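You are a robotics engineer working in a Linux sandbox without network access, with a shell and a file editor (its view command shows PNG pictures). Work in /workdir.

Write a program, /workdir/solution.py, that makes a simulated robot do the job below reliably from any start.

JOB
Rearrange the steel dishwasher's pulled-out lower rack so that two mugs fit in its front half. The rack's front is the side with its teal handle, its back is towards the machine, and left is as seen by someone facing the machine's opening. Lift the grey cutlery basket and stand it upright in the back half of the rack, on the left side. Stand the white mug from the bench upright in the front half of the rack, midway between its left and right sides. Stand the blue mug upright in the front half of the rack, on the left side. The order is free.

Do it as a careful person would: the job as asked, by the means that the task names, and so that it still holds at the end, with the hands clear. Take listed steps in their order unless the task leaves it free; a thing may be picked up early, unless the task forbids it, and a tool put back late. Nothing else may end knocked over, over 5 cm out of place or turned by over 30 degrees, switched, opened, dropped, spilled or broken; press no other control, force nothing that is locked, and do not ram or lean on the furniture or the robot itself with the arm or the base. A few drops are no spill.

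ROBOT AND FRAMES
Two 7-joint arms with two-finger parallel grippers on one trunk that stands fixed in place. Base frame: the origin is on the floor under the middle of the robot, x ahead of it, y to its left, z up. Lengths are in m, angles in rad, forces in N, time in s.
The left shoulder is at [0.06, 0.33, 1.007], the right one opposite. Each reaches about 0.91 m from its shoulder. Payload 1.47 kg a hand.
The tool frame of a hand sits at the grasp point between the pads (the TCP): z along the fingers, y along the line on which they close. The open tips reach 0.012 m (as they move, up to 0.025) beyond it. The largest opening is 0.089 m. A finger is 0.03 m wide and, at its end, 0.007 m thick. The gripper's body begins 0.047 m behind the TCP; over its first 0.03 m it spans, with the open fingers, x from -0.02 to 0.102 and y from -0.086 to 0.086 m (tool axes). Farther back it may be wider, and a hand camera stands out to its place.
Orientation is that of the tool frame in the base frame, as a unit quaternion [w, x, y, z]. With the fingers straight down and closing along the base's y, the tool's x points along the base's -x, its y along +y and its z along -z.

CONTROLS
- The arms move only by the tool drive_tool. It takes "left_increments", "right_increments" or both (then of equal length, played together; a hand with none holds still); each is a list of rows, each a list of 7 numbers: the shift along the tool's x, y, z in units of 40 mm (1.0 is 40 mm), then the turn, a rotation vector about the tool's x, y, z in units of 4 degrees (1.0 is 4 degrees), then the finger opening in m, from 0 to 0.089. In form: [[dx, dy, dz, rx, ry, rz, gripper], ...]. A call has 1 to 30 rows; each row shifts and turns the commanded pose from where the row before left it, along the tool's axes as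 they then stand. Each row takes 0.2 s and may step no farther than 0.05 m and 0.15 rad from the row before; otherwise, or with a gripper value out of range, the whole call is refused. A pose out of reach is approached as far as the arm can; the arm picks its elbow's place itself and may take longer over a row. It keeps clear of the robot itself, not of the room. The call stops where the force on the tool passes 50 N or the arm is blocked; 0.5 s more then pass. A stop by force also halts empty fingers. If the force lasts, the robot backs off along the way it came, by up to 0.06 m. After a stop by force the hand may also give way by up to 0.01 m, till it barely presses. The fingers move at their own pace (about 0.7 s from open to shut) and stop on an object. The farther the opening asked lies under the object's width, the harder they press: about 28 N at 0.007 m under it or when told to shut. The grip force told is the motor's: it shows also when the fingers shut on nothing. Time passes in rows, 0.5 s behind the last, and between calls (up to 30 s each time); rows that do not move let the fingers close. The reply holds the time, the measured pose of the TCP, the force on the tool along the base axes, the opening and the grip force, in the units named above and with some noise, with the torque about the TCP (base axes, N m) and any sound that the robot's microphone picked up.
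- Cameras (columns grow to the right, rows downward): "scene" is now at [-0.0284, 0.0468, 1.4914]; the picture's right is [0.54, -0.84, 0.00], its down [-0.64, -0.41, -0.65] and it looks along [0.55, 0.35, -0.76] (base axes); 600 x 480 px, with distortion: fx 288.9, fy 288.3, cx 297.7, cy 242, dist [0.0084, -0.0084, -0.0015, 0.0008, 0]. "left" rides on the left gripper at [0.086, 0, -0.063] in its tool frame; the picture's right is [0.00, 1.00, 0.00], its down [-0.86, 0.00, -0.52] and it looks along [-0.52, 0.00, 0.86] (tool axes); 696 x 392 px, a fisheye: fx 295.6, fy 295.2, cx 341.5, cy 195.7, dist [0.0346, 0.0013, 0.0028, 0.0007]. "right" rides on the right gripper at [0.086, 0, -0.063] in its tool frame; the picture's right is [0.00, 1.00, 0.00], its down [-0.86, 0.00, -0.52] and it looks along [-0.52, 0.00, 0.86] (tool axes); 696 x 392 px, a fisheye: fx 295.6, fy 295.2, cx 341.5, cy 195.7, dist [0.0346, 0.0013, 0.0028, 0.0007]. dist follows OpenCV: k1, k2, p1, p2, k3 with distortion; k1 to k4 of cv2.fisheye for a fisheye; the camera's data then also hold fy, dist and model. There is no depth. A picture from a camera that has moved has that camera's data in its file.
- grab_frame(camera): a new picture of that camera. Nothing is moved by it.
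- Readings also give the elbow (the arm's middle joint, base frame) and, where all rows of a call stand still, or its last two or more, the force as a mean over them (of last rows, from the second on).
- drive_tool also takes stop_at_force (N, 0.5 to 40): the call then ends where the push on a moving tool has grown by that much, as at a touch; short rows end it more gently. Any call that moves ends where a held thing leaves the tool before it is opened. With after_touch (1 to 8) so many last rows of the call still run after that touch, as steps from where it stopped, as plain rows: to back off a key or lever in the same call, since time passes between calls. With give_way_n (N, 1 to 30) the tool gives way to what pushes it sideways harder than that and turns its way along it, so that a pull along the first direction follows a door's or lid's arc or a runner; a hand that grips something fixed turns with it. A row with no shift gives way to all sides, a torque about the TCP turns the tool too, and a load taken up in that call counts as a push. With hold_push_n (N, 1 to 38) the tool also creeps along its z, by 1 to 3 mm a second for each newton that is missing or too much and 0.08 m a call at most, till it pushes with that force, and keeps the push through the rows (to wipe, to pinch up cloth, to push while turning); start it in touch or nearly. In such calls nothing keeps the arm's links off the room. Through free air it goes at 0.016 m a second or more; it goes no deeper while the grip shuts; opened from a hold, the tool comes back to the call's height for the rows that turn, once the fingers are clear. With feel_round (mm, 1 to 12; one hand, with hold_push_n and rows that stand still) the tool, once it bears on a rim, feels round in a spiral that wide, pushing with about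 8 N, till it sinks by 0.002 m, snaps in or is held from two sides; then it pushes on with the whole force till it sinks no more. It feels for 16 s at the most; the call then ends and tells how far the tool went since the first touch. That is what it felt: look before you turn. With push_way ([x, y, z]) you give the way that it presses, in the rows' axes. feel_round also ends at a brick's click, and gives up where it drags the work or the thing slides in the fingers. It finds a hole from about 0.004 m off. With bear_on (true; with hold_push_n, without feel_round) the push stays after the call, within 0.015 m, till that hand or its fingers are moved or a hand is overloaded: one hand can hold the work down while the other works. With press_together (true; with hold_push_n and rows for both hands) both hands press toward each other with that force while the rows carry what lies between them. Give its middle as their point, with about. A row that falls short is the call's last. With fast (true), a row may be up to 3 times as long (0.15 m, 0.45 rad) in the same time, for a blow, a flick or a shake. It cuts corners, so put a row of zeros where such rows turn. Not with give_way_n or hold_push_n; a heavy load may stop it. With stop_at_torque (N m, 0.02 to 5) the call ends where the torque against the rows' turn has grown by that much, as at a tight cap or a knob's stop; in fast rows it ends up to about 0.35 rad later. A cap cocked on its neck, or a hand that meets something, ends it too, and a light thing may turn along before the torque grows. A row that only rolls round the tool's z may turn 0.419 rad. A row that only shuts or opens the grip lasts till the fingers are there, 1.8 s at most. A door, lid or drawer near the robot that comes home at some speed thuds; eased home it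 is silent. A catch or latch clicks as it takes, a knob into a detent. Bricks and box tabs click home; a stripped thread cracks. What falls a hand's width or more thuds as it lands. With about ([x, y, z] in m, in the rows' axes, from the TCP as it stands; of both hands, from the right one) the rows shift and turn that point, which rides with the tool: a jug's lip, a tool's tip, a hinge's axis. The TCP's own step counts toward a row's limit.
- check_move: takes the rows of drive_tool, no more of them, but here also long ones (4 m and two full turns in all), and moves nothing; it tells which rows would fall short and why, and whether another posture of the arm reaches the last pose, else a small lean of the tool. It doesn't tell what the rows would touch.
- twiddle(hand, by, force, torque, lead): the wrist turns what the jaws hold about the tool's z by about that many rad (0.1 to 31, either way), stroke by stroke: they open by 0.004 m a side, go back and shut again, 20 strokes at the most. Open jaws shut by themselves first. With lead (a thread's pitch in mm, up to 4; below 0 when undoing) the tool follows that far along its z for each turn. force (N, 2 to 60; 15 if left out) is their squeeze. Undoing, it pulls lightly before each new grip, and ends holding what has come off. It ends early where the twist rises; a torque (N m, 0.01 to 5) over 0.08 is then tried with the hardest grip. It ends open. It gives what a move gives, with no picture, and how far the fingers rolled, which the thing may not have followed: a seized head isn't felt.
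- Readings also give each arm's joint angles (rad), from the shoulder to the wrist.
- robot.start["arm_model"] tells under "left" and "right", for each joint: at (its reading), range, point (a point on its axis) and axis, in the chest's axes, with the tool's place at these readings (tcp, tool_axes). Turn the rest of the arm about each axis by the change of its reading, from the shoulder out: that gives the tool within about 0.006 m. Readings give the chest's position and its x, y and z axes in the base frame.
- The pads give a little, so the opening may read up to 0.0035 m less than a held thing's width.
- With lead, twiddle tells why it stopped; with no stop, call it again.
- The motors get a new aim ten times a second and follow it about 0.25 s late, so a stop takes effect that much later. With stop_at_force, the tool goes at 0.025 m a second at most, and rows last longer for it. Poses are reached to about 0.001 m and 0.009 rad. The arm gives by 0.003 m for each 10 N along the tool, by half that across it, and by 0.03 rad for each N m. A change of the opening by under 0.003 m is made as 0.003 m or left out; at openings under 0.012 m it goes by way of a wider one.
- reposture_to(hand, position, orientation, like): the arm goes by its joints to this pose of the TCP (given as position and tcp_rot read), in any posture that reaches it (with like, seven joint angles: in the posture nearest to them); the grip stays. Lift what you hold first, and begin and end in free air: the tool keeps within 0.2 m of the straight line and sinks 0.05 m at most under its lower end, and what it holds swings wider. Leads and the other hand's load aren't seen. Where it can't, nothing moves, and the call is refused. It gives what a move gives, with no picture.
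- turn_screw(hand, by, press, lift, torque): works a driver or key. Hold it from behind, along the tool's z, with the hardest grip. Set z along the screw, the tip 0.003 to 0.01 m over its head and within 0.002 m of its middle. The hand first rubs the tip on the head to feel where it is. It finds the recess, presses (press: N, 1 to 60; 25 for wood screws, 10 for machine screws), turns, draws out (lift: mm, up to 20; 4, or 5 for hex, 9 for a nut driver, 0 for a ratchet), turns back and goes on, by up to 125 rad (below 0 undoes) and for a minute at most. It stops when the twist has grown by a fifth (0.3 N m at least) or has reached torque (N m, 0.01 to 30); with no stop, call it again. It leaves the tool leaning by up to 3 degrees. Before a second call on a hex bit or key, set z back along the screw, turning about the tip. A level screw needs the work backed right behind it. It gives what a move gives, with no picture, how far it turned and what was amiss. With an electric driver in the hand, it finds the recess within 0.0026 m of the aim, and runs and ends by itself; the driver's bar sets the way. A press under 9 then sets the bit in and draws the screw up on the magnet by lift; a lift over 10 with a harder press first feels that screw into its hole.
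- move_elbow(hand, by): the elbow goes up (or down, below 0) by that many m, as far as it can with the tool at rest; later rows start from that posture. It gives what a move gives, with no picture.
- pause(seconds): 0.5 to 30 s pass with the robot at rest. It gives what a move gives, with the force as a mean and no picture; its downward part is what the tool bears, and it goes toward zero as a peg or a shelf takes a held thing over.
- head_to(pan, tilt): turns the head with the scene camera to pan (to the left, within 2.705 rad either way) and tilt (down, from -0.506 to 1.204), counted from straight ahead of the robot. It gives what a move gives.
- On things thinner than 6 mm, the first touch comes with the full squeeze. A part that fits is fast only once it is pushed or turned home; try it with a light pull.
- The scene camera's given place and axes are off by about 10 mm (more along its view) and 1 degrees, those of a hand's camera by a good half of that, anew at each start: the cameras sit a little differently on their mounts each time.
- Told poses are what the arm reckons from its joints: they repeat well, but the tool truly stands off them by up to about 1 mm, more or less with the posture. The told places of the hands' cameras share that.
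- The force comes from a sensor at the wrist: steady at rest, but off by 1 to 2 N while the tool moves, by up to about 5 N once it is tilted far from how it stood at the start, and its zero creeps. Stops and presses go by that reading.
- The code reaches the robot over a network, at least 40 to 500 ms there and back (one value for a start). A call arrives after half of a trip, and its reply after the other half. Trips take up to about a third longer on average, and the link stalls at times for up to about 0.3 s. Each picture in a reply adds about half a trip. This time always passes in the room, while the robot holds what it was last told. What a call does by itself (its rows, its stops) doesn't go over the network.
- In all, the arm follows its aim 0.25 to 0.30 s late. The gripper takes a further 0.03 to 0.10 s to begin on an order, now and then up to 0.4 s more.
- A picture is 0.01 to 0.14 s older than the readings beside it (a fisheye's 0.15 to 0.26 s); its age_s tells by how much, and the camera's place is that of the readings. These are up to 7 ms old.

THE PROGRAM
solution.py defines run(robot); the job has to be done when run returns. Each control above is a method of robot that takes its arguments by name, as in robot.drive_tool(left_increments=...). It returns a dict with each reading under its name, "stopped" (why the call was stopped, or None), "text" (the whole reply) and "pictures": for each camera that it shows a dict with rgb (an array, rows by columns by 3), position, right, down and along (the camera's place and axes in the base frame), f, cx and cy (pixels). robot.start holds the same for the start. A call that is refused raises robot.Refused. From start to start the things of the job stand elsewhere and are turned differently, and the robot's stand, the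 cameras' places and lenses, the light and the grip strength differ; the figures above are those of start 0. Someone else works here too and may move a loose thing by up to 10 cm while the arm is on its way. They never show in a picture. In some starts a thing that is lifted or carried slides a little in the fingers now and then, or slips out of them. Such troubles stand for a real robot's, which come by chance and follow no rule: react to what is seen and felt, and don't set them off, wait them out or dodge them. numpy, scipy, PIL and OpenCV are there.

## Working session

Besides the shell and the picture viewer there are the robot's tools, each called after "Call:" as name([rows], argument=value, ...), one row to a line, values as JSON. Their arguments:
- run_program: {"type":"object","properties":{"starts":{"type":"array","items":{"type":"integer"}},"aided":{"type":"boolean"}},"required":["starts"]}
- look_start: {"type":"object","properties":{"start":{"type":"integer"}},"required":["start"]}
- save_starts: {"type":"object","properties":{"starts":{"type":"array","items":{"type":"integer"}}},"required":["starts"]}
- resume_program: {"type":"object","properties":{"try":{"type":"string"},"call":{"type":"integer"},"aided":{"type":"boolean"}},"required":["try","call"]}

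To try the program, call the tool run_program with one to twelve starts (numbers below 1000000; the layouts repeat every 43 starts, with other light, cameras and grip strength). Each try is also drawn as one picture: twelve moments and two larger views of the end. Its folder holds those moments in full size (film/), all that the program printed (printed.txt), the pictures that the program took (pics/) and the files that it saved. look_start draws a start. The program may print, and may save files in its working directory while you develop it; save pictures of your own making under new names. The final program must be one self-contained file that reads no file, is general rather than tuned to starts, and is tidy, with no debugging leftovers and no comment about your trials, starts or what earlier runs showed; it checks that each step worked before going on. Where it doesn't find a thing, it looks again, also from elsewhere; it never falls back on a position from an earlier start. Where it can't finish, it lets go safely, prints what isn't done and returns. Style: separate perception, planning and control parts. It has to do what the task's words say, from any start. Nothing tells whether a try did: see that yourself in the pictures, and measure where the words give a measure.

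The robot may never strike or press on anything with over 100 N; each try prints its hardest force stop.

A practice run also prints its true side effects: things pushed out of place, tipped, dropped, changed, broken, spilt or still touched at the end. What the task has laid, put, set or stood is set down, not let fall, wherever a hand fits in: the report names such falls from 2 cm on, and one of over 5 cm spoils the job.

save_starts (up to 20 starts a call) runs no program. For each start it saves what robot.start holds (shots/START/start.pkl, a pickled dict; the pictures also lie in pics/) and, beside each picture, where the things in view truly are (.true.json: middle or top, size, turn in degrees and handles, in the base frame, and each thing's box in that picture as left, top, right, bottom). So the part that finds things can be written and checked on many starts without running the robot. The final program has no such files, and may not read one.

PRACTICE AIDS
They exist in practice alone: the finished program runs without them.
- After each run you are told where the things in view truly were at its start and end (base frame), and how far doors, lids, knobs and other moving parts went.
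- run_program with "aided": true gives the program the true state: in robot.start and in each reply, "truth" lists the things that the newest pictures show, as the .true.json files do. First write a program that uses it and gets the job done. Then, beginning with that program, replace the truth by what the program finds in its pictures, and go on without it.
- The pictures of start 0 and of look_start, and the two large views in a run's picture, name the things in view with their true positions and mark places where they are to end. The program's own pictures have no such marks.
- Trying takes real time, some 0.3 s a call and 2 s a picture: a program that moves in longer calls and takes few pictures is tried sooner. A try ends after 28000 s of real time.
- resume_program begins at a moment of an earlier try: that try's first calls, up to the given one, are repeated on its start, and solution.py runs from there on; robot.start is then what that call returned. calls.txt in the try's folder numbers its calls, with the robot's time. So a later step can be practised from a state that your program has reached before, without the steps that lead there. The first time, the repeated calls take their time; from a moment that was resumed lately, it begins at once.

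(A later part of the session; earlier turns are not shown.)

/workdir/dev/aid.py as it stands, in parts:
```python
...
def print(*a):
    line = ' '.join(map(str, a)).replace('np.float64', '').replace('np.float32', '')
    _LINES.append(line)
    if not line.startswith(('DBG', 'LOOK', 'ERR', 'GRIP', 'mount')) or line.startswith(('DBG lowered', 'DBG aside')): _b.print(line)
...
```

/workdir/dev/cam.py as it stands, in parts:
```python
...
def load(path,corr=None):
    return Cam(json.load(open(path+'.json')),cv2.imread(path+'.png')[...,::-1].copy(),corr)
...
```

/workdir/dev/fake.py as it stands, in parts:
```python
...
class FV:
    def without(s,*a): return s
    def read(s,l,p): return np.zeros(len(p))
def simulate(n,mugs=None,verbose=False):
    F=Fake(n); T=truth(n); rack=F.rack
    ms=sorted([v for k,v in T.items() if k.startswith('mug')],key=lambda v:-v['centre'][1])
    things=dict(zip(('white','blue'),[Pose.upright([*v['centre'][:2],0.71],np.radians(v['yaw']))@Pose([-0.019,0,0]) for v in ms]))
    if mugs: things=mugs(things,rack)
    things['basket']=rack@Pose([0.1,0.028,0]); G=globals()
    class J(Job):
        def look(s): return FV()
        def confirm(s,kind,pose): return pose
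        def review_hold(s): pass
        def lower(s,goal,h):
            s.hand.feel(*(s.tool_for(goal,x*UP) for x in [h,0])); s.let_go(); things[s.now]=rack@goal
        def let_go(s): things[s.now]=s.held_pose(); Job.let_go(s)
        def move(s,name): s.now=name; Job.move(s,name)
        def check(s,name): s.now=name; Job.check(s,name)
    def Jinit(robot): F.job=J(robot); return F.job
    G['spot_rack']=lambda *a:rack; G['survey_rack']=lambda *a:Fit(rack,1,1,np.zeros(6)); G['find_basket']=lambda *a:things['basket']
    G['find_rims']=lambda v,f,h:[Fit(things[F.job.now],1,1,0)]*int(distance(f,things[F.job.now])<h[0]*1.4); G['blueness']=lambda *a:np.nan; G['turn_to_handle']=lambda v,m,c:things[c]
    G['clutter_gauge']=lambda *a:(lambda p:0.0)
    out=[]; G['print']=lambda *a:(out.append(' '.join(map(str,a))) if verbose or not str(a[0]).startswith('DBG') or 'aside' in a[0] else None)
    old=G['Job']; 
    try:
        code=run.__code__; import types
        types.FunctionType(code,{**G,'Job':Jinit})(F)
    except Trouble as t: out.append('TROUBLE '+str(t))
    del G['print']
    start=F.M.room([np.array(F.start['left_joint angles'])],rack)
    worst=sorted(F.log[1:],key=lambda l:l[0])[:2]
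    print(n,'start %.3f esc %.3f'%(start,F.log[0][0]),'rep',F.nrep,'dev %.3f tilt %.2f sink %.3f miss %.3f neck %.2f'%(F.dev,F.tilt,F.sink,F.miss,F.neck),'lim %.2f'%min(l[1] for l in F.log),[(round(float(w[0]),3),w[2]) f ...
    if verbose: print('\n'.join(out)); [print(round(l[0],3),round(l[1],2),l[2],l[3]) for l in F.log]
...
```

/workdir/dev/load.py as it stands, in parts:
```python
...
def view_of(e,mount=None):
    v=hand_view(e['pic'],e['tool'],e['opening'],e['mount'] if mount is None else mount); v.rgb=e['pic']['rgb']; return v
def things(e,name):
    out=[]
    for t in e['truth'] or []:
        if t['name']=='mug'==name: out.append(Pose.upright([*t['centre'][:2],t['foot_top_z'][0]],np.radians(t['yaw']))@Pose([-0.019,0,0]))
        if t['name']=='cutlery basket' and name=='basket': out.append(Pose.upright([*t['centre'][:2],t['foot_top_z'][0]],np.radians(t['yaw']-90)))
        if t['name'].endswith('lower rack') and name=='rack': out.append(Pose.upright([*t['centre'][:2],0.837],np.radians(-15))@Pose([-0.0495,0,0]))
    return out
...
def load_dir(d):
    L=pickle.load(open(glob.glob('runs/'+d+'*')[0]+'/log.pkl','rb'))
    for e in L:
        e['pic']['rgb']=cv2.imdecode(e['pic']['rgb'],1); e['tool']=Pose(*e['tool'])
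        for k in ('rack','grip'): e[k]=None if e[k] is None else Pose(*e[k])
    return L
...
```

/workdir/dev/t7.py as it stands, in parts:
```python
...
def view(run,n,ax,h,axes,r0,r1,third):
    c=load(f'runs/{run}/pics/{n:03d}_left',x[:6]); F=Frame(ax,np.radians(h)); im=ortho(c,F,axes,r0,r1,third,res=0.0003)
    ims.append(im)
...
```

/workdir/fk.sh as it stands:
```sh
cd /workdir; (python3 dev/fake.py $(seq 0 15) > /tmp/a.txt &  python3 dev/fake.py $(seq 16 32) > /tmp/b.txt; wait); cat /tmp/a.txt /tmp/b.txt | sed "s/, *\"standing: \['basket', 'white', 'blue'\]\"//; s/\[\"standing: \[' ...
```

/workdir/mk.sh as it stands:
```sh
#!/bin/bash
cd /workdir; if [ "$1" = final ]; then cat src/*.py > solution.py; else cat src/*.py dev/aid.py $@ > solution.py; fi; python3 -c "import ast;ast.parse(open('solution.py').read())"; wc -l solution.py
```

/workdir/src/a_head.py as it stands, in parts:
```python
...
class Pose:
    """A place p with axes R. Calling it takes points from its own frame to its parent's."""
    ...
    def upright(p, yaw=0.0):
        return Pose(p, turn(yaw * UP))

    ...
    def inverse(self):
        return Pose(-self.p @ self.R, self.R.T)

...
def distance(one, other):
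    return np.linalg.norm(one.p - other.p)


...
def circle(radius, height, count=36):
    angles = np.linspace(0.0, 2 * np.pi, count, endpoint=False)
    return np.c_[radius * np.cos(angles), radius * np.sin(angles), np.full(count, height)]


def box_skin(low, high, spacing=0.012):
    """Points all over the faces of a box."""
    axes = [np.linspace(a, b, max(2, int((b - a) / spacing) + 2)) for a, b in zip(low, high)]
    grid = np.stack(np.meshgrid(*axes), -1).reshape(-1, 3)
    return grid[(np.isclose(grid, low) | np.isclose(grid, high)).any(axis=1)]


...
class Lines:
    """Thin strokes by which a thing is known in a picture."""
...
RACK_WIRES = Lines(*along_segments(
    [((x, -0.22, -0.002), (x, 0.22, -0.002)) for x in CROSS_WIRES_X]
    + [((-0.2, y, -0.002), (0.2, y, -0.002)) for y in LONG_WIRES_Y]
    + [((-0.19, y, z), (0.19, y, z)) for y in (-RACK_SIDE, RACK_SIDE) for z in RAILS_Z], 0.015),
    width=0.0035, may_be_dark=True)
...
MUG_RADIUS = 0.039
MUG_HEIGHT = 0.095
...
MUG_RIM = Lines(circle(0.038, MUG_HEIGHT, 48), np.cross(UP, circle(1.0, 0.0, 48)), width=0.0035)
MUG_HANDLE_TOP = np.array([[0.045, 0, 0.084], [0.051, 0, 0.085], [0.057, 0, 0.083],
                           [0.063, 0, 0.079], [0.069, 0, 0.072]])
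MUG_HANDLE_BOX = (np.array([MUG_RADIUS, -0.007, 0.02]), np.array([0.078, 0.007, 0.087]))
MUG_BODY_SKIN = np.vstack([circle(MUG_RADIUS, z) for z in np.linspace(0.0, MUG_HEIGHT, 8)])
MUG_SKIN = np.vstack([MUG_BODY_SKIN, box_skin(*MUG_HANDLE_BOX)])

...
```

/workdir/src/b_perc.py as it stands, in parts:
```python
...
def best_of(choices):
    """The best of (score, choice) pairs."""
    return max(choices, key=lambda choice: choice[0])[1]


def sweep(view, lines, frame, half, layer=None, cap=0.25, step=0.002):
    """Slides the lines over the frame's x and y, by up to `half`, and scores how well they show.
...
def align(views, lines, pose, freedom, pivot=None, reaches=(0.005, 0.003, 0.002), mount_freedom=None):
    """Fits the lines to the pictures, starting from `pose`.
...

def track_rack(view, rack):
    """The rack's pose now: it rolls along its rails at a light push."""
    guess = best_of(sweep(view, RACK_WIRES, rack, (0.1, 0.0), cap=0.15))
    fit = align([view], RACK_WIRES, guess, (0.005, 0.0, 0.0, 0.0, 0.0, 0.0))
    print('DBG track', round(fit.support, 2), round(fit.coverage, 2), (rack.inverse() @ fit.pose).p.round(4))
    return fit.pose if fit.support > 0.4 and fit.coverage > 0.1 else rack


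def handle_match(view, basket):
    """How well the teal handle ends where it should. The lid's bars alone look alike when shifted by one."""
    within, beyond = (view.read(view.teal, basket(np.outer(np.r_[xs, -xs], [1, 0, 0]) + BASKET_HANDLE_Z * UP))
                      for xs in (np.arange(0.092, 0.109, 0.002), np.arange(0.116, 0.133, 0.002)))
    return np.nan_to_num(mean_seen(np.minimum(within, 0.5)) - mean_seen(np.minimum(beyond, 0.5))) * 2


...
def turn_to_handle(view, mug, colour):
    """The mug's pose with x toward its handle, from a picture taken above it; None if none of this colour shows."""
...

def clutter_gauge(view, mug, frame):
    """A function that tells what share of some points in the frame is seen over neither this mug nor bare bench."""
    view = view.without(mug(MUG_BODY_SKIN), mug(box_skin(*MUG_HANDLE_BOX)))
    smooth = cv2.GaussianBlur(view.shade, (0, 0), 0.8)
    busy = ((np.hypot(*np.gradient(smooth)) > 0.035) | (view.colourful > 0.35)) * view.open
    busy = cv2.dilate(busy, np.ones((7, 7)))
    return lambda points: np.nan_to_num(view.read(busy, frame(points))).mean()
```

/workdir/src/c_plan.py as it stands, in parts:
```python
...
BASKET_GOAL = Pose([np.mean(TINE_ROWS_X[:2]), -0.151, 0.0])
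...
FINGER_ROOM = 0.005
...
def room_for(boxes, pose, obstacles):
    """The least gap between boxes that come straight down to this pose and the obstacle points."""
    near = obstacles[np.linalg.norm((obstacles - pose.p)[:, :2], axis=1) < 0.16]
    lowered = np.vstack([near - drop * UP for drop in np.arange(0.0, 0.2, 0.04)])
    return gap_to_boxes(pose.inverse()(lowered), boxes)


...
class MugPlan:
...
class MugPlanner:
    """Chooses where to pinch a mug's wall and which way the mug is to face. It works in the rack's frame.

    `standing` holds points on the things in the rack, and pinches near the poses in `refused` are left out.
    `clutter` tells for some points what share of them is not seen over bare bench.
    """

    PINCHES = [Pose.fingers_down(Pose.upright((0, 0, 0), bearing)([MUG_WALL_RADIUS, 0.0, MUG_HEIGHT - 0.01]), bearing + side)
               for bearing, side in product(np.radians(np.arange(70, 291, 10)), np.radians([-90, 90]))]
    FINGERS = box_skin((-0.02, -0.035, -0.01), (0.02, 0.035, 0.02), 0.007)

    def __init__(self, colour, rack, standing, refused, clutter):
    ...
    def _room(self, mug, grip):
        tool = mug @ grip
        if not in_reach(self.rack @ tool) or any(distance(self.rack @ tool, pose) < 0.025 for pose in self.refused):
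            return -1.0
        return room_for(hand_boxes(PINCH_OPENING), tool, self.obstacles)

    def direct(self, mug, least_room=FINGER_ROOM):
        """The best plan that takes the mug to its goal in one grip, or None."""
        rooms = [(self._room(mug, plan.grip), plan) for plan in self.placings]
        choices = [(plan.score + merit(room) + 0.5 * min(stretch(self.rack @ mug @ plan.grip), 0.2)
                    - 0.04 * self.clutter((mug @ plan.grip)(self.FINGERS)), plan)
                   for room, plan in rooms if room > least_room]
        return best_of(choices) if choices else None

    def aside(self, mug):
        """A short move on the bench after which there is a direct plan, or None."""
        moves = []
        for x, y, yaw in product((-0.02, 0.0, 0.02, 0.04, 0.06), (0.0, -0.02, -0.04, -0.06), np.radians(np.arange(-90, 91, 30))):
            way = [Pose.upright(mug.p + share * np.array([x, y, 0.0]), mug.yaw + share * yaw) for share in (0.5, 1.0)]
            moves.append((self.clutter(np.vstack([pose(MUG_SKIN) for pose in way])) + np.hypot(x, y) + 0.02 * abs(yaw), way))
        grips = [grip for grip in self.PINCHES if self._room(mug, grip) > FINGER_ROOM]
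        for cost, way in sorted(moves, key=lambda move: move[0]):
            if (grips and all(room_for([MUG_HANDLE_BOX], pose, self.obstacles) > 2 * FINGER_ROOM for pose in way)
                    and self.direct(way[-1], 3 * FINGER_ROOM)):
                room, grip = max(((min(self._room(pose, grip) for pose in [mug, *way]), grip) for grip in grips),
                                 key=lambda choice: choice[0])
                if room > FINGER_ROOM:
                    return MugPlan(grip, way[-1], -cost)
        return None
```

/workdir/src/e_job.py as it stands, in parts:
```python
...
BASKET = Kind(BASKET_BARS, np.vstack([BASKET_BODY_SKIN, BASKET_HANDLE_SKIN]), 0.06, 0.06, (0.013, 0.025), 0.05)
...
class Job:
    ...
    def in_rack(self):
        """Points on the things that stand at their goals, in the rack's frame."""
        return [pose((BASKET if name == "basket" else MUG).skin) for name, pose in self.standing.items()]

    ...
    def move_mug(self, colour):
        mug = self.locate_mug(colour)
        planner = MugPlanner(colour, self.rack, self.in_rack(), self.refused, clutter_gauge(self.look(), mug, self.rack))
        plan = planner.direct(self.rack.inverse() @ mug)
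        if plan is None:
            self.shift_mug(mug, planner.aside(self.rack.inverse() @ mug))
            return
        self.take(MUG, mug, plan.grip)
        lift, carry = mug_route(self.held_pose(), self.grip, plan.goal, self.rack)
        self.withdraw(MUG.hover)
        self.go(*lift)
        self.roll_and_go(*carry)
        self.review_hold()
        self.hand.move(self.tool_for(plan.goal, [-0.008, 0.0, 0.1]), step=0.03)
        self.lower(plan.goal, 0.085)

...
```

```bash
cd /workdir && python3 - <<'EOF'
p='src/a_head.py'; s=open(p).read()
s=s.replace('''MUG_HANDLE_TOP =''','''GLASS_RIM = Lines(circle(0.039, 0.092, 48), MUG_RIM.along, width=0.003, may_be_dark=True)
MUG_HANDLE_TOP =''')
s=s.replace('''MUG_SKIN = np.vstack([MUG_BODY_SKIN, box_skin(*MUG_HANDLE_BOX)])''','''MUG_HANDLE_SKIN = box_skin(*MUG_HANDLE_BOX)
MUG_SKIN = np.vstack([MUG_BODY_SKIN, MUG_HANDLE_SKIN])''')
open(p,'w').write(s)

p='src/b_perc.py'; s=open(p).read()
a=s.index('def clutter_gauge')
s=s[:a]+'''def find_neighbours(view, mug):
    """Points on the mugs and glasses that stand close to this mug, which is masked out of the view."""
    fits = [align([view], GLASS_RIM, guess, (0.005, 0.005, 0.0, 0.0, 0.0, 0.0))
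            for _, guess in sweep(view, GLASS_RIM, mug, (0.17, 0.17), cap=0.2)[:8]]
    clouds = []
    for fit in fits:
        if fit.support > 0.65 and fit.coverage > 0.3 and distance(fit.pose, mug) > 1.8 * MUG_RADIUS:
            turned = turn_to_handle(view, fit.pose, "blue") or turn_to_handle(view, fit.pose, "white")
            print('DBG neighbour', fit.pose.p.round(3), round(fit.support, 2), round(fit.coverage, 2), turned is not None)
            clouds.append(turned(MUG_SKIN) if turned else fit.pose(MUG_BODY_SKIN))
    return clouds


def clutter_gauge(view, frame):
    """A function that tells what share of some points in the frame is seen over anything but bare bench."""
    smooth = cv2.GaussianBlur(view.shade, (0, 0), 0.8)
    busy = ((np.hypot(*np.gradient(smooth)) > 0.035) | (view.colourful > 0.35)) * view.open
    busy = cv2.dilate(busy, np.ones((7, 7)))
    return lambda points: np.nan_to_num(view.read(busy, frame(points))).mean()


'''
a=s.index('def track_rack'); b=s.index('def handle_match')
s=s[:a]+'''def track_rack(view, rack):
    """The rack's pose now: it rolls along its rails at a light push."""
    rolled = best_of(sweep(view, RACK_WIRES, rack, (0.1, 0.0), cap=0.15))
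    stayed, moved = (align([view], RACK_WIRES, guess, (0.005, 0.0, 0.0, 0.0, 0.0, 0.0)) for guess in (rack, rolled))
    fit = moved if moved.support > stayed.support + 0.15 else stayed
    print('DBG track', round(stayed.support, 2), round(moved.support, 2), round(fit.coverage, 2), (rack.inverse() @ fit.pose).p.round(4))
    return fit.pose if fit.support > 0.45 and fit.coverage > 0.15 else rack


'''+s[b:]
open(p,'w').write(s)

p='src/c_plan.py'; s=open(p).read()
s=s.replace("`standing` holds points on the things in the rack,","`standing` holds points on the things round about,")
a=s.index('    def aside(self, mug):')
s=s[:a]+'''    def _wall_room(self, mug):
        beside = self.obstacles[self.obstacles[:, 2] < mug.p[2] + MUG_HEIGHT + 0.02]
        return np.linalg.norm((beside - mug.p)[:, :2], axis=1).min() - MUG_RADIUS

    def aside(self, mug):
        """A short move on the bench after which there is a direct plan, or None."""
        moves = []
        for x, y, yaw in product(0.02 * np.arange(-2, 4), 0.02 * np.arange(-3, 3), np.radians(np.arange(-120, 121, 30))):
            way = [Pose.upright(mug.p + share * np.array([x, y, 0.0]), mug.yaw + share * yaw) for share in (0.25, 0.5, 0.75, 1.0)]
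            moves.append((self.clutter(np.vstack([pose(MUG_SKIN) for pose in way])) + np.hypot(x, y) + 0.02 * abs(yaw), way))
        grips = [grip for grip in self.PINCHES if self._room(mug, grip) > FINGER_ROOM]
        wall_room = min(self._wall_room(mug), 2 * FINGER_ROOM) - 0.001
        handle_room = min(room_for([MUG_HANDLE_BOX], mug, self.obstacles), 2 * FINGER_ROOM) - 0.001
        for cost, way in sorted(moves, key=lambda move: move[0]):
            if (grips and all(self._wall_room(pose) > wall_room and room_for([MUG_HANDLE_BOX], pose, self.obstacles) > handle_room
                              for pose in way) and self.direct(way[-1], 3 * FINGER_ROOM)):
                room, grip = max(((min(self._room(pose, grip) for pose in [mug, *way]), grip) for grip in grips),
                                 key=lambda choice: choice[0])
                if room > FINGER_ROOM:
                    return MugPlan(grip, way[-1], -cost)
        return None


'''
open(p,'w').write(s)

p='src/e_job.py'; s=open(p).read()
s=s.replace('''        planner = MugPlanner(colour, self.rack, self.in_rack(), self.refused, clutter_gauge(self.look(), mug, self.rack))
''','''        view = self.look().without(mug(MUG_BODY_SKIN), mug(MUG_HANDLE_SKIN))
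        neighbours = [self.rack.inverse()(cloud) for cloud in find_neighbours(view, mug)]
        planner = MugPlanner(colour, self.rack, self.in_rack() + neighbours, self.refused, clutter_gauge(view, self.rack))
''')
open(p,'w').write(s)
p='dev/fake.py'; s=open(p).read()
s=s.replace("G['clutter_gauge']=","G['find_neighbours']=lambda v,m:[t(MUG_SKIN) for k,t in things.items() if k!='basket' and distance(t,m)>0.01]; G['clutter_gauge']=")
open(p,'w').write(s)
EOF
cat > dev/t24.py <<'EOF'
exec(open('dev/load.py').read())
for d,i,c in (('017_start2',19,'white'),('017_start2',13,'white'),('017_start0',13,'white'),('017_start3',13,'white')):
    L=load_dir(d); e=L[i]; v=view_of(e); rack=e['rack']
    m=min(things(e,'mug'),key=lambda m:np.linalg.norm((m.p-v.pose.p)[:2])); v=v.without(m(MUG_BODY_SKIN),m(MUG_HANDLE_SKIN))
    t=time.time(); nb=[rack.inverse()(c) for c in find_neighbours(v,m)]
    pl=MugPlanner(c,rack,[BASKET_GOAL(BASKET.skin)]+nb,[],clutter_gauge(v,rack)); mm=rack.inverse()@m
    p=pl.direct(mm); print(d,e['tag'],'direct',p and (np.degrees(np.arctan2(*p.grip.p[1::-1])),np.degrees(p.goal.yaw),pl._room(mm,p.grip)),time.time()-t)
    if p is None:
        p=pl.aside(mm); print('aside',p and (p.goal.p-mm.p,np.degrees(p.goal.yaw-mm.yaw),p.score),time.time()-t)
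EOF
python3 dev/t24.py | sed 's/np.float[0-9]*//g' | grep -v handle
```

```text
DBG neighbour [0.565 0.177 0.71 ] 0.82 0.81 False
DBG neighbour [0.565 0.177 0.71 ] 0.82 0.81 False
017_start2 move_mug<move<attempt direct None 1.720714807510376
aside (array([0., 0., 0.]), (29.999999999999993), (-0.02931020230716251)) 2.3275623321533203
DBG neighbour [0.566 0.176 0.71 ] 1.0 0.69 False
017_start2 move_mug<move<attempt direct ((180.0), (70.0), (0.03700000000000003)) 1.9178640842437744
DBG neighbour [0.614 0.227 0.71 ] 0.96 1.0 False
017_start0 inspect_mug<g direct None 0.734534740447998
aside (array([0., 0., 0.]), (-30.000000000000004), (-0.03032939144140266)) 1.0031988620758057
DBG neighbour [0.565 0.29  0.71 ] 0.89 0.75 False
017_start3 move_mug<move<attempt direct ((180.0), (70.0), (0.03700000000000014)) 1.2074556350708008
```

```bash
cd /workdir && ./mk.sh
```

```text
1297 solution.py
```

Call:
run_program(starts=[31,7,30,17,24,8], aided=true)

```text
start 31: the program ran to its end; ended at 303 s after 200 calls; force stops 0; side effects: none; picture: runs/018_start31/film.png
truly, at the start (base frame, m): cutlery basket middle [0.264, 0.804, 0.946], turned 75.0 degrees; lower rack back left spot top [0.023, 0.678, 0.837], turned 75.0 degrees; mug middle [0.279, 0.274, 0.757], turned -74.0 degrees; mug middle [0.304, 0.145, 0.757], turned -174.0 degrees; lower rack front left spot top [0.217, 0.627, 0.837], turned 75.0 degrees; left basket lid middle [0.251, 0.757, 0.965], turned to -0.0 degrees (shut 0.0, open 86.0); right basket lid middle [0.276, 0.851, 0.965], turned to -0.0 degrees (shut 0.0, open 86.0); steel dishwasher lower rack middle [0.207, 0.79, 0.88], slid to 0.525 (shut 0.0, open 0.525); steel dishwasher upper rack middle [-0.305, 0.876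, 1.185], slid to 0.0 (shut 0.0, open 0.44); front cup shelf middle [-0.176, 1.06, 1.246], turned to -0.0 degrees (shut 0.0, open 95.0); spoon middle [0.563, 0.066, 0.719], turned -178.0 degrees; spoon middle [0.557, 0.126, 0.719], turned 177.0 degrees; fork middle [0.557, 0.011, 0.721], turned 178.0 degrees; dinner plate middle [0.362, -0.132, 0.735], turned 130.0 degrees; dinner plate middle [0.361, -0.133, 0.729], turned 110.0 degrees; fork middle [0.563, -0.039, 0.721], turned -177.0 degrees
truly, at the end (base frame, m): cutlery basket middle [0.022, 0.684, 0.946], turned 75.0 degrees; mug middle [0.349, 0.769, 0.884], turned 93.0 degrees; lower rack front middle spot top [0.256, 0.777, 0.837], turned 75.0 degrees; mug middle [0.308, 0.584, 0.884], turned -101.0 degrees; lower rack front left spot top [0.217, 0.627, 0.837], turned 75.0 degrees; used tumbler middle [0.415, 0.306, 0.756], turned 90.0 degrees
truly, parts that move: left basket lid turns from 0 (shut) to 86 (open) degrees: -0 at the start, -0 to -0 on the way, -0 at the end; right basket lid turns from 0 (shut) to 86 (open) degrees: -0 at the start, -0 to -0 on the way, -0 at the end; steel dishwasher lower rack slides from 0 (shut) to 525 (open) mm: 525 at the start, 525 to 525 on the way, 525 at the end; steel dishwasher upper rack slides from 0 (shut) to 440 (open) mm: 0 at the start, 0 to 0 on the way, 0 at the end; front cup shelf turns from 0 (shut) to 95 (open) degrees: -0 at the start, -0 to -0 on the way, -0 at the end; steel dishwasher cover release key slides from 0 (shut) to 2 (open) mm: -0 at the start, -0 to -0 on the way, -0 at the end; steel dishwasher tablet cover slides from 0 (shut) to 66 (open) mm: 66 at the start, 66 to 66 on the way, 66 at the end; steel dishwasher door turns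 from 0 (shut) to 90 (open) degrees: 90 at the start, 90 to 90 on the way, 90 at the end
DBG lowered True [-0.0015  0.0013  0.0005] 0.2
DBG lowered True [ 0.0033 -0.0019  0.0035] 2.2
DBG lowered True [0.0026 0.0012 0.0032] 0.8

start 7: the program ran to its end; ended at 265 s after 185 calls; force stops 0; side effects: none; picture: runs/018_start7/film.png
truly, at the start (base frame, m): cutlery basket middle [0.414, 0.854, 0.946], turned 75.0 degrees; lower rack back left spot top [0.174, 0.728, 0.837], turned 75.0 degrees; mug middle [0.427, 0.287, 0.757], turned 144.0 degrees; lower rack front middle spot top [0.407, 0.827, 0.837], turned 75.0 degrees; mug middle [0.5, 0.118, 0.757], turned 90.0 degrees; lower rack front left spot top [0.367, 0.677, 0.837], turned 75.0 degrees; left basket lid middle [0.401, 0.807, 0.965], turned to -0.0 degrees (shut 0.0, open 86.0); steel dishwasher lower rack middle [0.358, 0.84, 0.88], slid to 0.525 (shut 0.0, open 0.525); right basket lid middle [0.426, 0.901, 0.965], turned to -0.0 degrees (shut 0.0, open 86.0); steel dishwasher upper rack middle [-0.155, 0.926, 1.185], slid to 0.0 (shut 0.0, open 0.44); steel dishwasher door middle [0.384, 0.833, 0.764], turned to 90.0 degrees (shut 0.0, open 90.0); steel dishwasher salt cap middle [-0.067, 0.777, 0.778], turned 90.0 degrees
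truly, at the end (base frame, m): cutlery basket middle [0.17, 0.733, 0.946], turned 75.0 degrees; mug middle [0.514, 0.815, 0.884], turned 52.0 degrees; lower rack front middle spot top [0.407, 0.827, 0.837], turned 75.0 degrees; mug middle [0.453, 0.634, 0.884], turned -112.0 degrees; lower rack front left spot top [0.367, 0.677, 0.837], turned 75.0 degrees; steel dishwasher cover release key middle [0.598, 0.685, 0.812], slid to -0.0 (shut 0.0, open 0.002); used tumbler middle [0.585, 0.315, 0.756], turned 90.0 degrees
truly, parts that move: left basket lid turns from 0 (shut) to 86 (open) degrees: -0 at the start, -0 to -0 on the way, -0 at the end; steel dishwasher lower rack slides from 0 (shut) to 525 (open) mm: 525 at the start, 525 to 525 on the way, 525 at the end; right basket lid turns from 0 (shut) to 86 (open) degrees: -0 at the start, -0 to -0 on the way, -0 at the end; steel dishwasher upper rack slides from 0 (shut) to 440 (open) mm: 0 at the start, 0 to 0 on the way, 0 at the end; steel dishwasher door turns from 0 (shut) to 90 (open) degrees: 90 at the start, 90 to 90 on the way, 90 at the end; steel dishwasher cover release key slides from 0 (shut) to 2 (open) mm: -0 at the start, -0 to -0 on the way, -0 at the end; steel dishwasher tablet cover slides from 0 (shut) to 66 (open) mm: 66 at the start, 66 to 66 on the way, 66 at the end; front cup shelf turns from 0 (shut) to 95 (open) degrees: -0 at the start, -0 to -0 on the way, -0 at the end
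DBG lowered True [-0.0025 -0.0004  0.0007] 0.5
DBG lowered True [ 0.0031 -0.0018  0.0056] 1.7
DBG lowered True [0.0017 0.0033 0.004 ] 2.0

start 30: the program ran to its end; ended at 330 s after 173 calls; force stops 0; side effects: none; picture: runs/018_start30/film.png
truly, at the start (base frame, m): cutlery basket middle [0.464, 0.754, 0.946], turned 75.0 degrees; lower rack back left spot top [0.224, 0.628, 0.837], turned 75.0 degrees; mug middle [0.471, 0.239, 0.757], turned -43.0 degrees; lower rack front middle spot top [0.457, 0.727, 0.837], turned 75.0 degrees; mug middle [0.522, 0.04, 0.757], turned -35.0 degrees; lower rack front left spot top [0.417, 0.577, 0.837], turned 75.0 degrees; left basket lid middle [0.451, 0.707, 0.965], turned to -0.0 degrees (shut 0.0, open 86.0); steel dishwasher lower rack middle [0.408, 0.74, 0.88], slid to 0.525 (shut 0.0, open 0.525); steel dishwasher upper rack middle [-0.105, 0.826, 1.185], slid to 0.0 (shut 0.0, open 0.44); right basket lid middle [0.476, 0.801, 0.965], turned to -0.0 degrees (shut 0.0, open 86.0); steel dishwasher salt cap middle [-0.017, 0.677, 0.778], turned 90.0 degrees; steel dishwasher door middle [0.434, 0.733, 0.764], turned to 90.0 degrees (shut 0.0, open 90.0); steel dishwasher filter middle [0.017, 0.844, 0.736], turned 90.0 degrees; used tumbler middle [0.615, 0.19, 0.756], turned 90.0 degrees
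truly, at the end (base frame, m): cutlery basket middle [0.221, 0.632, 0.946], turned 75.0 degrees; mug middle [0.549, 0.719, 0.884], turned 94.0 degrees; lower rack front middle spot top [0.457, 0.727, 0.837], turned 75.0 degrees; mug middle [0.505, 0.534, 0.884], turned -105.0 degrees; lower rack front left spot top [0.417, 0.577, 0.837], turned 75.0 degrees; steel dishwasher cover release key middle [0.648, 0.585, 0.812], slid to -0.0 (shut 0.0, open 0.002); left basket lid middle [0.209, 0.585, 0.965], turned to -0.0 degrees (shut 0.0, open 86.0); right basket lid middle [0.233, 0.679, 0.965], turned to -0.0 degrees (shut 0.0, open 86.0); steel dishwasher lower rack middle [0.408, 0.74, 0.88], slid to 0.525 (shut 0.0, open 0.525); steel dishwasher tablet cover middle [0.678, 0.697, 0.814], slid to 0.066 (shut 0.0, open 0.066)
truly, parts that move: left basket lid turns from 0 (shut) to 86 (open) degrees: -0 at the start, -0 to -0 on the way, -0 at the end; steel dishwasher lower rack slides from 0 (shut) to 525 (open) mm: 525 at the start, 525 to 525 on the way, 525 at the end; steel dishwasher upper rack slides from 0 (shut) to 440 (open) mm: 0 at the start, 0 to 0 on the way, 0 at the end; right basket lid turns from 0 (shut) to 86 (open) degrees: -0 at the start, -0 to -0 on the way, -0 at the end; steel dishwasher door turns from 0 (shut) to 90 (open) degrees: 90 at the start, 90 to 90 on the way, 90 at the end; steel dishwasher cover release key slides from 0 (shut) to 2 (open) mm: -0 at the start, -0 to -0 on the way, -0 at the end; steel dishwasher tablet cover slides from 0 (shut) to 66 (open) mm: 66 at the start, 66 to 66 on the way, 66 at the end
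DBG lowered True [-0.0016  0.0002  0.0004] 0.2
DBG lowered True [ 0.0013 -0.001   0.0031] 0.9
DBG lowered True [-0.0004  0.0014  0.003 ] 0.6

start 17: the program ran to its end; ended at 318 s after 217 calls; force stops 0; side effects: none; picture: runs/018_start17/film.png
truly, at the start (base frame, m): cutlery basket middle [0.464, 0.804, 0.946], turned 75.0 degrees; lower rack back left spot top [0.224, 0.678, 0.837], turned 75.0 degrees; mug middle [0.463, 0.407, 0.757], turned -111.0 degrees; lower rack front middle spot top [0.457, 0.777, 0.837], turned 75.0 degrees; mug middle [0.483, 0.154, 0.757], turned 144.0 degrees; lower rack front left spot top [0.417, 0.627, 0.837], turned 75.0 degrees; left basket lid middle [0.451, 0.757, 0.965], turned to -0.0 degrees (shut 0.0, open 86.0); right basket lid middle [0.476, 0.851, 0.965], turned to -0.0 degrees (shut 0.0, open 86.0); steel dishwasher lower rack middle [0.408, 0.79, 0.88], slid to 0.525 (shut 0.0, open 0.525); steel dishwasher upper rack middle [-0.105, 0.876, 1.185], slid to 0.0 (shut 0.0, open 0.44); steel dishwasher door middle [0.434, 0.783, 0.764], turned to 90.0 degrees (shut 0.0, open 90.0); steel dishwasher salt cap middle [-0.017, 0.727, 0.778], turned 90.0 degrees
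truly, at the end (base frame, m): cutlery basket middle [0.222, 0.682, 0.946], turned 75.0 degrees; mug middle [0.551, 0.769, 0.884], turned 96.0 degrees; lower rack front middle spot top [0.457, 0.777, 0.837], turned 75.0 degrees; mug middle [0.503, 0.585, 0.884], turned -106.0 degrees; lower rack front left spot top [0.417, 0.627, 0.837], turned 75.0 degrees; steel dishwasher cover release key middle [0.648, 0.635, 0.812], slid to -0.0 (shut 0.0, open 0.002); left basket lid middle [0.209, 0.635, 0.965], turned to -0.0 degrees (shut 0.0, open 86.0); used tumbler middle [0.615, 0.324, 0.756], turned 90.0 degrees; right basket lid middle [0.234, 0.729, 0.965], turned to -0.0 degrees (shut 0.0, open 86.0); steel dishwasher lower rack middle [0.408, 0.79, 0.88], slid to 0.525 (shut 0.0, open 0.525)
truly, parts that move: left basket lid turns from 0 (shut) to 86 (open) degrees: -0 at the start, -0 to -0 on the way, -0 at the end; right basket lid turns from 0 (shut) to 86 (open) degrees: -0 at the start, -0 to -0 on the way, -0 at the end; steel dishwasher lower rack slides from 0 (shut) to 525 (open) mm: 525 at the start, 525 to 525 on the way, 525 at the end; steel dishwasher upper rack slides from 0 (shut) to 440 (open) mm: 0 at the start, 0 to 0 on the way, 0 at the end; steel dishwasher door turns from 0 (shut) to 90 (open) degrees: 90 at the start, 90 to 90 on the way, 90 at the end; steel dishwasher cover release key slides from 0 (shut) to 2 (open) mm: -0 at the start, -0 to -0 on the way, -0 at the end; steel dishwasher tablet cover slides from 0 (shut) to 66 (open) mm: 66 at the start, 66 to 66 on the way, 66 at the end
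DBG lowered True [-0.0011 -0.0002  0.0009] 0.3
DBG aside [ 0.04 -0.04  0.  ] 3.1805546814635168e-15 -0.06701168976679536
DBG lowered True [-0.0008 -0.0008  0.0033] 0.3
DBG lowered True [ 0.0038 -0.0005  0.0047] 1.5
DBG lowered True [-0.0021 -0.0003  0.003 ] 1.1

start 24: the program ran to its end; ended at 298 s after 219 calls; force stops 0; side effects: none; picture: runs/018_start24/film.png
truly, at the start (base frame, m): cutlery basket middle [0.414, 0.854, 0.946], turned 75.0 degrees; lower rack back left spot top [0.174, 0.728, 0.837], turned 75.0 degrees; mug middle [0.456, 0.454, 0.757], turned -8.0 degrees; mug middle [0.49, 0.141, 0.757], turned -29.0 degrees; lower rack front left spot top [0.367, 0.677, 0.837], turned 75.0 degrees; left basket lid middle [0.401, 0.807, 0.965], turned to -0.0 degrees (shut 0.0, open 86.0); steel dishwasher lower rack middle [0.358, 0.84, 0.88], slid to 0.525 (shut 0.0, open 0.525); right basket lid middle [0.426, 0.901, 0.965], turned to -0.0 degrees (shut 0.0, open 86.0); steel dishwasher door middle [0.384, 0.833, 0.764], turned to 90.0 degrees (shut 0.0, open 90.0); steel dishwasher salt cap middle [-0.067, 0.777, 0.778], turned 90.0 degrees; used tumbler middle [0.565, 0.277, 0.756], turned 90.0 degrees; dinner plate middle [0.512, -0.161, 0.735], turned 130.0 degrees; dinner plate middle [0.511, -0.162, 0.729], turned 110.0 degrees; dinner plate middle [0.51, -0.163, 0.722], turned 90.0 degrees
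truly, at the end (base frame, m): cutlery basket middle [0.171, 0.735, 0.946], turned 75.0 degrees; mug middle [0.503, 0.819, 0.884], turned 84.0 degrees; lower rack front middle spot top [0.407, 0.827, 0.837], turned 75.0 degrees; mug middle [0.451, 0.641, 0.884], turned -106.0 degrees; lower rack front left spot top [0.367, 0.677, 0.837], turned 75.0 degrees; steel dishwasher cover release key middle [0.598, 0.685, 0.812], slid to -0.0 (shut 0.0, open 0.002); used tumbler middle [0.565, 0.277, 0.756], turned 90.0 degrees
truly, parts that move: left basket lid turns from 0 (shut) to 86 (open) degrees: -0 at the start, -0 to -0 on the way, -0 at the end; steel dishwasher lower rack slides from 0 (shut) to 525 (open) mm: 525 at the start, 525 to 525 on the way, 525 at the end; right basket lid turns from 0 (shut) to 86 (open) degrees: -0 at the start, -0 to -0 on the way, -0 at the end; steel dishwasher door turns from 0 (shut) to 90 (open) degrees: 90 at the start, 90 to 90 on the way, 90 at the end; steel dishwasher cover release key slides from 0 (shut) to 2 (open) mm: -0 at the start, -0 to -0 on the way, -0 at the end; steel dishwasher tablet cover slides from 0 (shut) to 66 (open) mm: 66 at the start, 66 to 66 on the way, 66 at the end; steel dishwasher upper rack slides from 0 (shut) to 440 (open) mm: 0 at the start, 0 to 0 on the way, 0 at the end
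DBG lowered True [-0.0039 -0.      0.0003] 0.1
DBG aside [0. 0. 0.] -119.99999999999999 -0.065312484603754
white: it is no longer where it was seen
DBG lowered True [0.0031 0.0004 0.0018] 0.8
DBG lowered True [-0.0022  0.0029  0.0019] 1.0

start 8: the program ran to its end; ended at 264 s after 191 calls; force stops 0; side effects: none; picture: runs/018_start8/film.png
truly, at the start (base frame, m): cutlery basket middle [0.364, 0.804, 0.946], turned 75.0 degrees; lower rack back left spot top [0.123, 0.678, 0.837], turned 75.0 degrees; mug middle [0.376, 0.266, 0.757], turned -103.0 degrees; mug middle [0.444, 0.117, 0.757], turned 0.0 degrees; lower rack front left spot top [0.317, 0.627, 0.837], turned 75.0 degrees; steel dishwasher upper rack middle [-0.205, 0.876, 1.185], slid to 0.0 (shut 0.0, open 0.44); left basket lid middle [0.351, 0.757, 0.965], turned to -0.0 degrees (shut 0.0, open 86.0); steel dishwasher lower rack middle [0.307, 0.79, 0.88], slid to 0.525 (shut 0.0, open 0.525); right basket lid middle [0.376, 0.851, 0.965], turned to -0.0 degrees (shut 0.0, open 86.0); steel dishwasher salt cap middle [-0.117, 0.727, 0.778], turned 90.0 degrees
truly, at the end (base frame, m): cutlery basket middle [0.121, 0.681, 0.946], turned 75.0 degrees; mug middle [0.456, 0.769, 0.884], turned 73.0 degrees; lower rack front middle spot top [0.356, 0.777, 0.837], turned 75.0 degrees; mug middle [0.403, 0.586, 0.884], turned -105.0 degrees; lower rack front left spot top [0.317, 0.627, 0.837], turned 75.0 degrees; steel dishwasher cover release key middle [0.547, 0.635, 0.812], slid to -0.0 (shut 0.0, open 0.002)
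truly, parts that move: steel dishwasher upper rack slides from 0 (shut) to 440 (open) mm: 0 at the start, 0 to 0 on the way, 0 at the end; left basket lid turns from 0 (shut) to 86 (open) degrees: -0 at the start, -0 to -0 on the way, -0 at the end; steel dishwasher lower rack slides from 0 (shut) to 525 (open) mm: 525 at the start, 525 to 525 on the way, 525 at the end; right basket lid turns from 0 (shut) to 86 (open) degrees: -0 at the start, -0 to -0 on the way, -0 at the end; steel dishwasher cover release key slides from 0 (shut) to 2 (open) mm: -0 at the start, -0 to -0 on the way, -0 at the end; steel dishwasher tablet cover slides from 0 (shut) to 66 (open) mm: 66 at the start, 66 to 66 on the way, 66 at the end; steel dishwasher door turns from 0 (shut) to 90 (open) degrees: 90 at the start, 90 to 90 on the way, 90 at the end; front cup shelf turns from 0 (shut) to 95 (open) degrees: -0 at the start, -0 to -0 on the way, -0 at the end
DBG lowered True [-0.0016 -0.0003  0.001 ] 0.1
DBG lowered True [ 0.002  -0.002   0.0037] 1.5
DBG lowered True [-0.0011  0.0021  0.0029] 1.0
```

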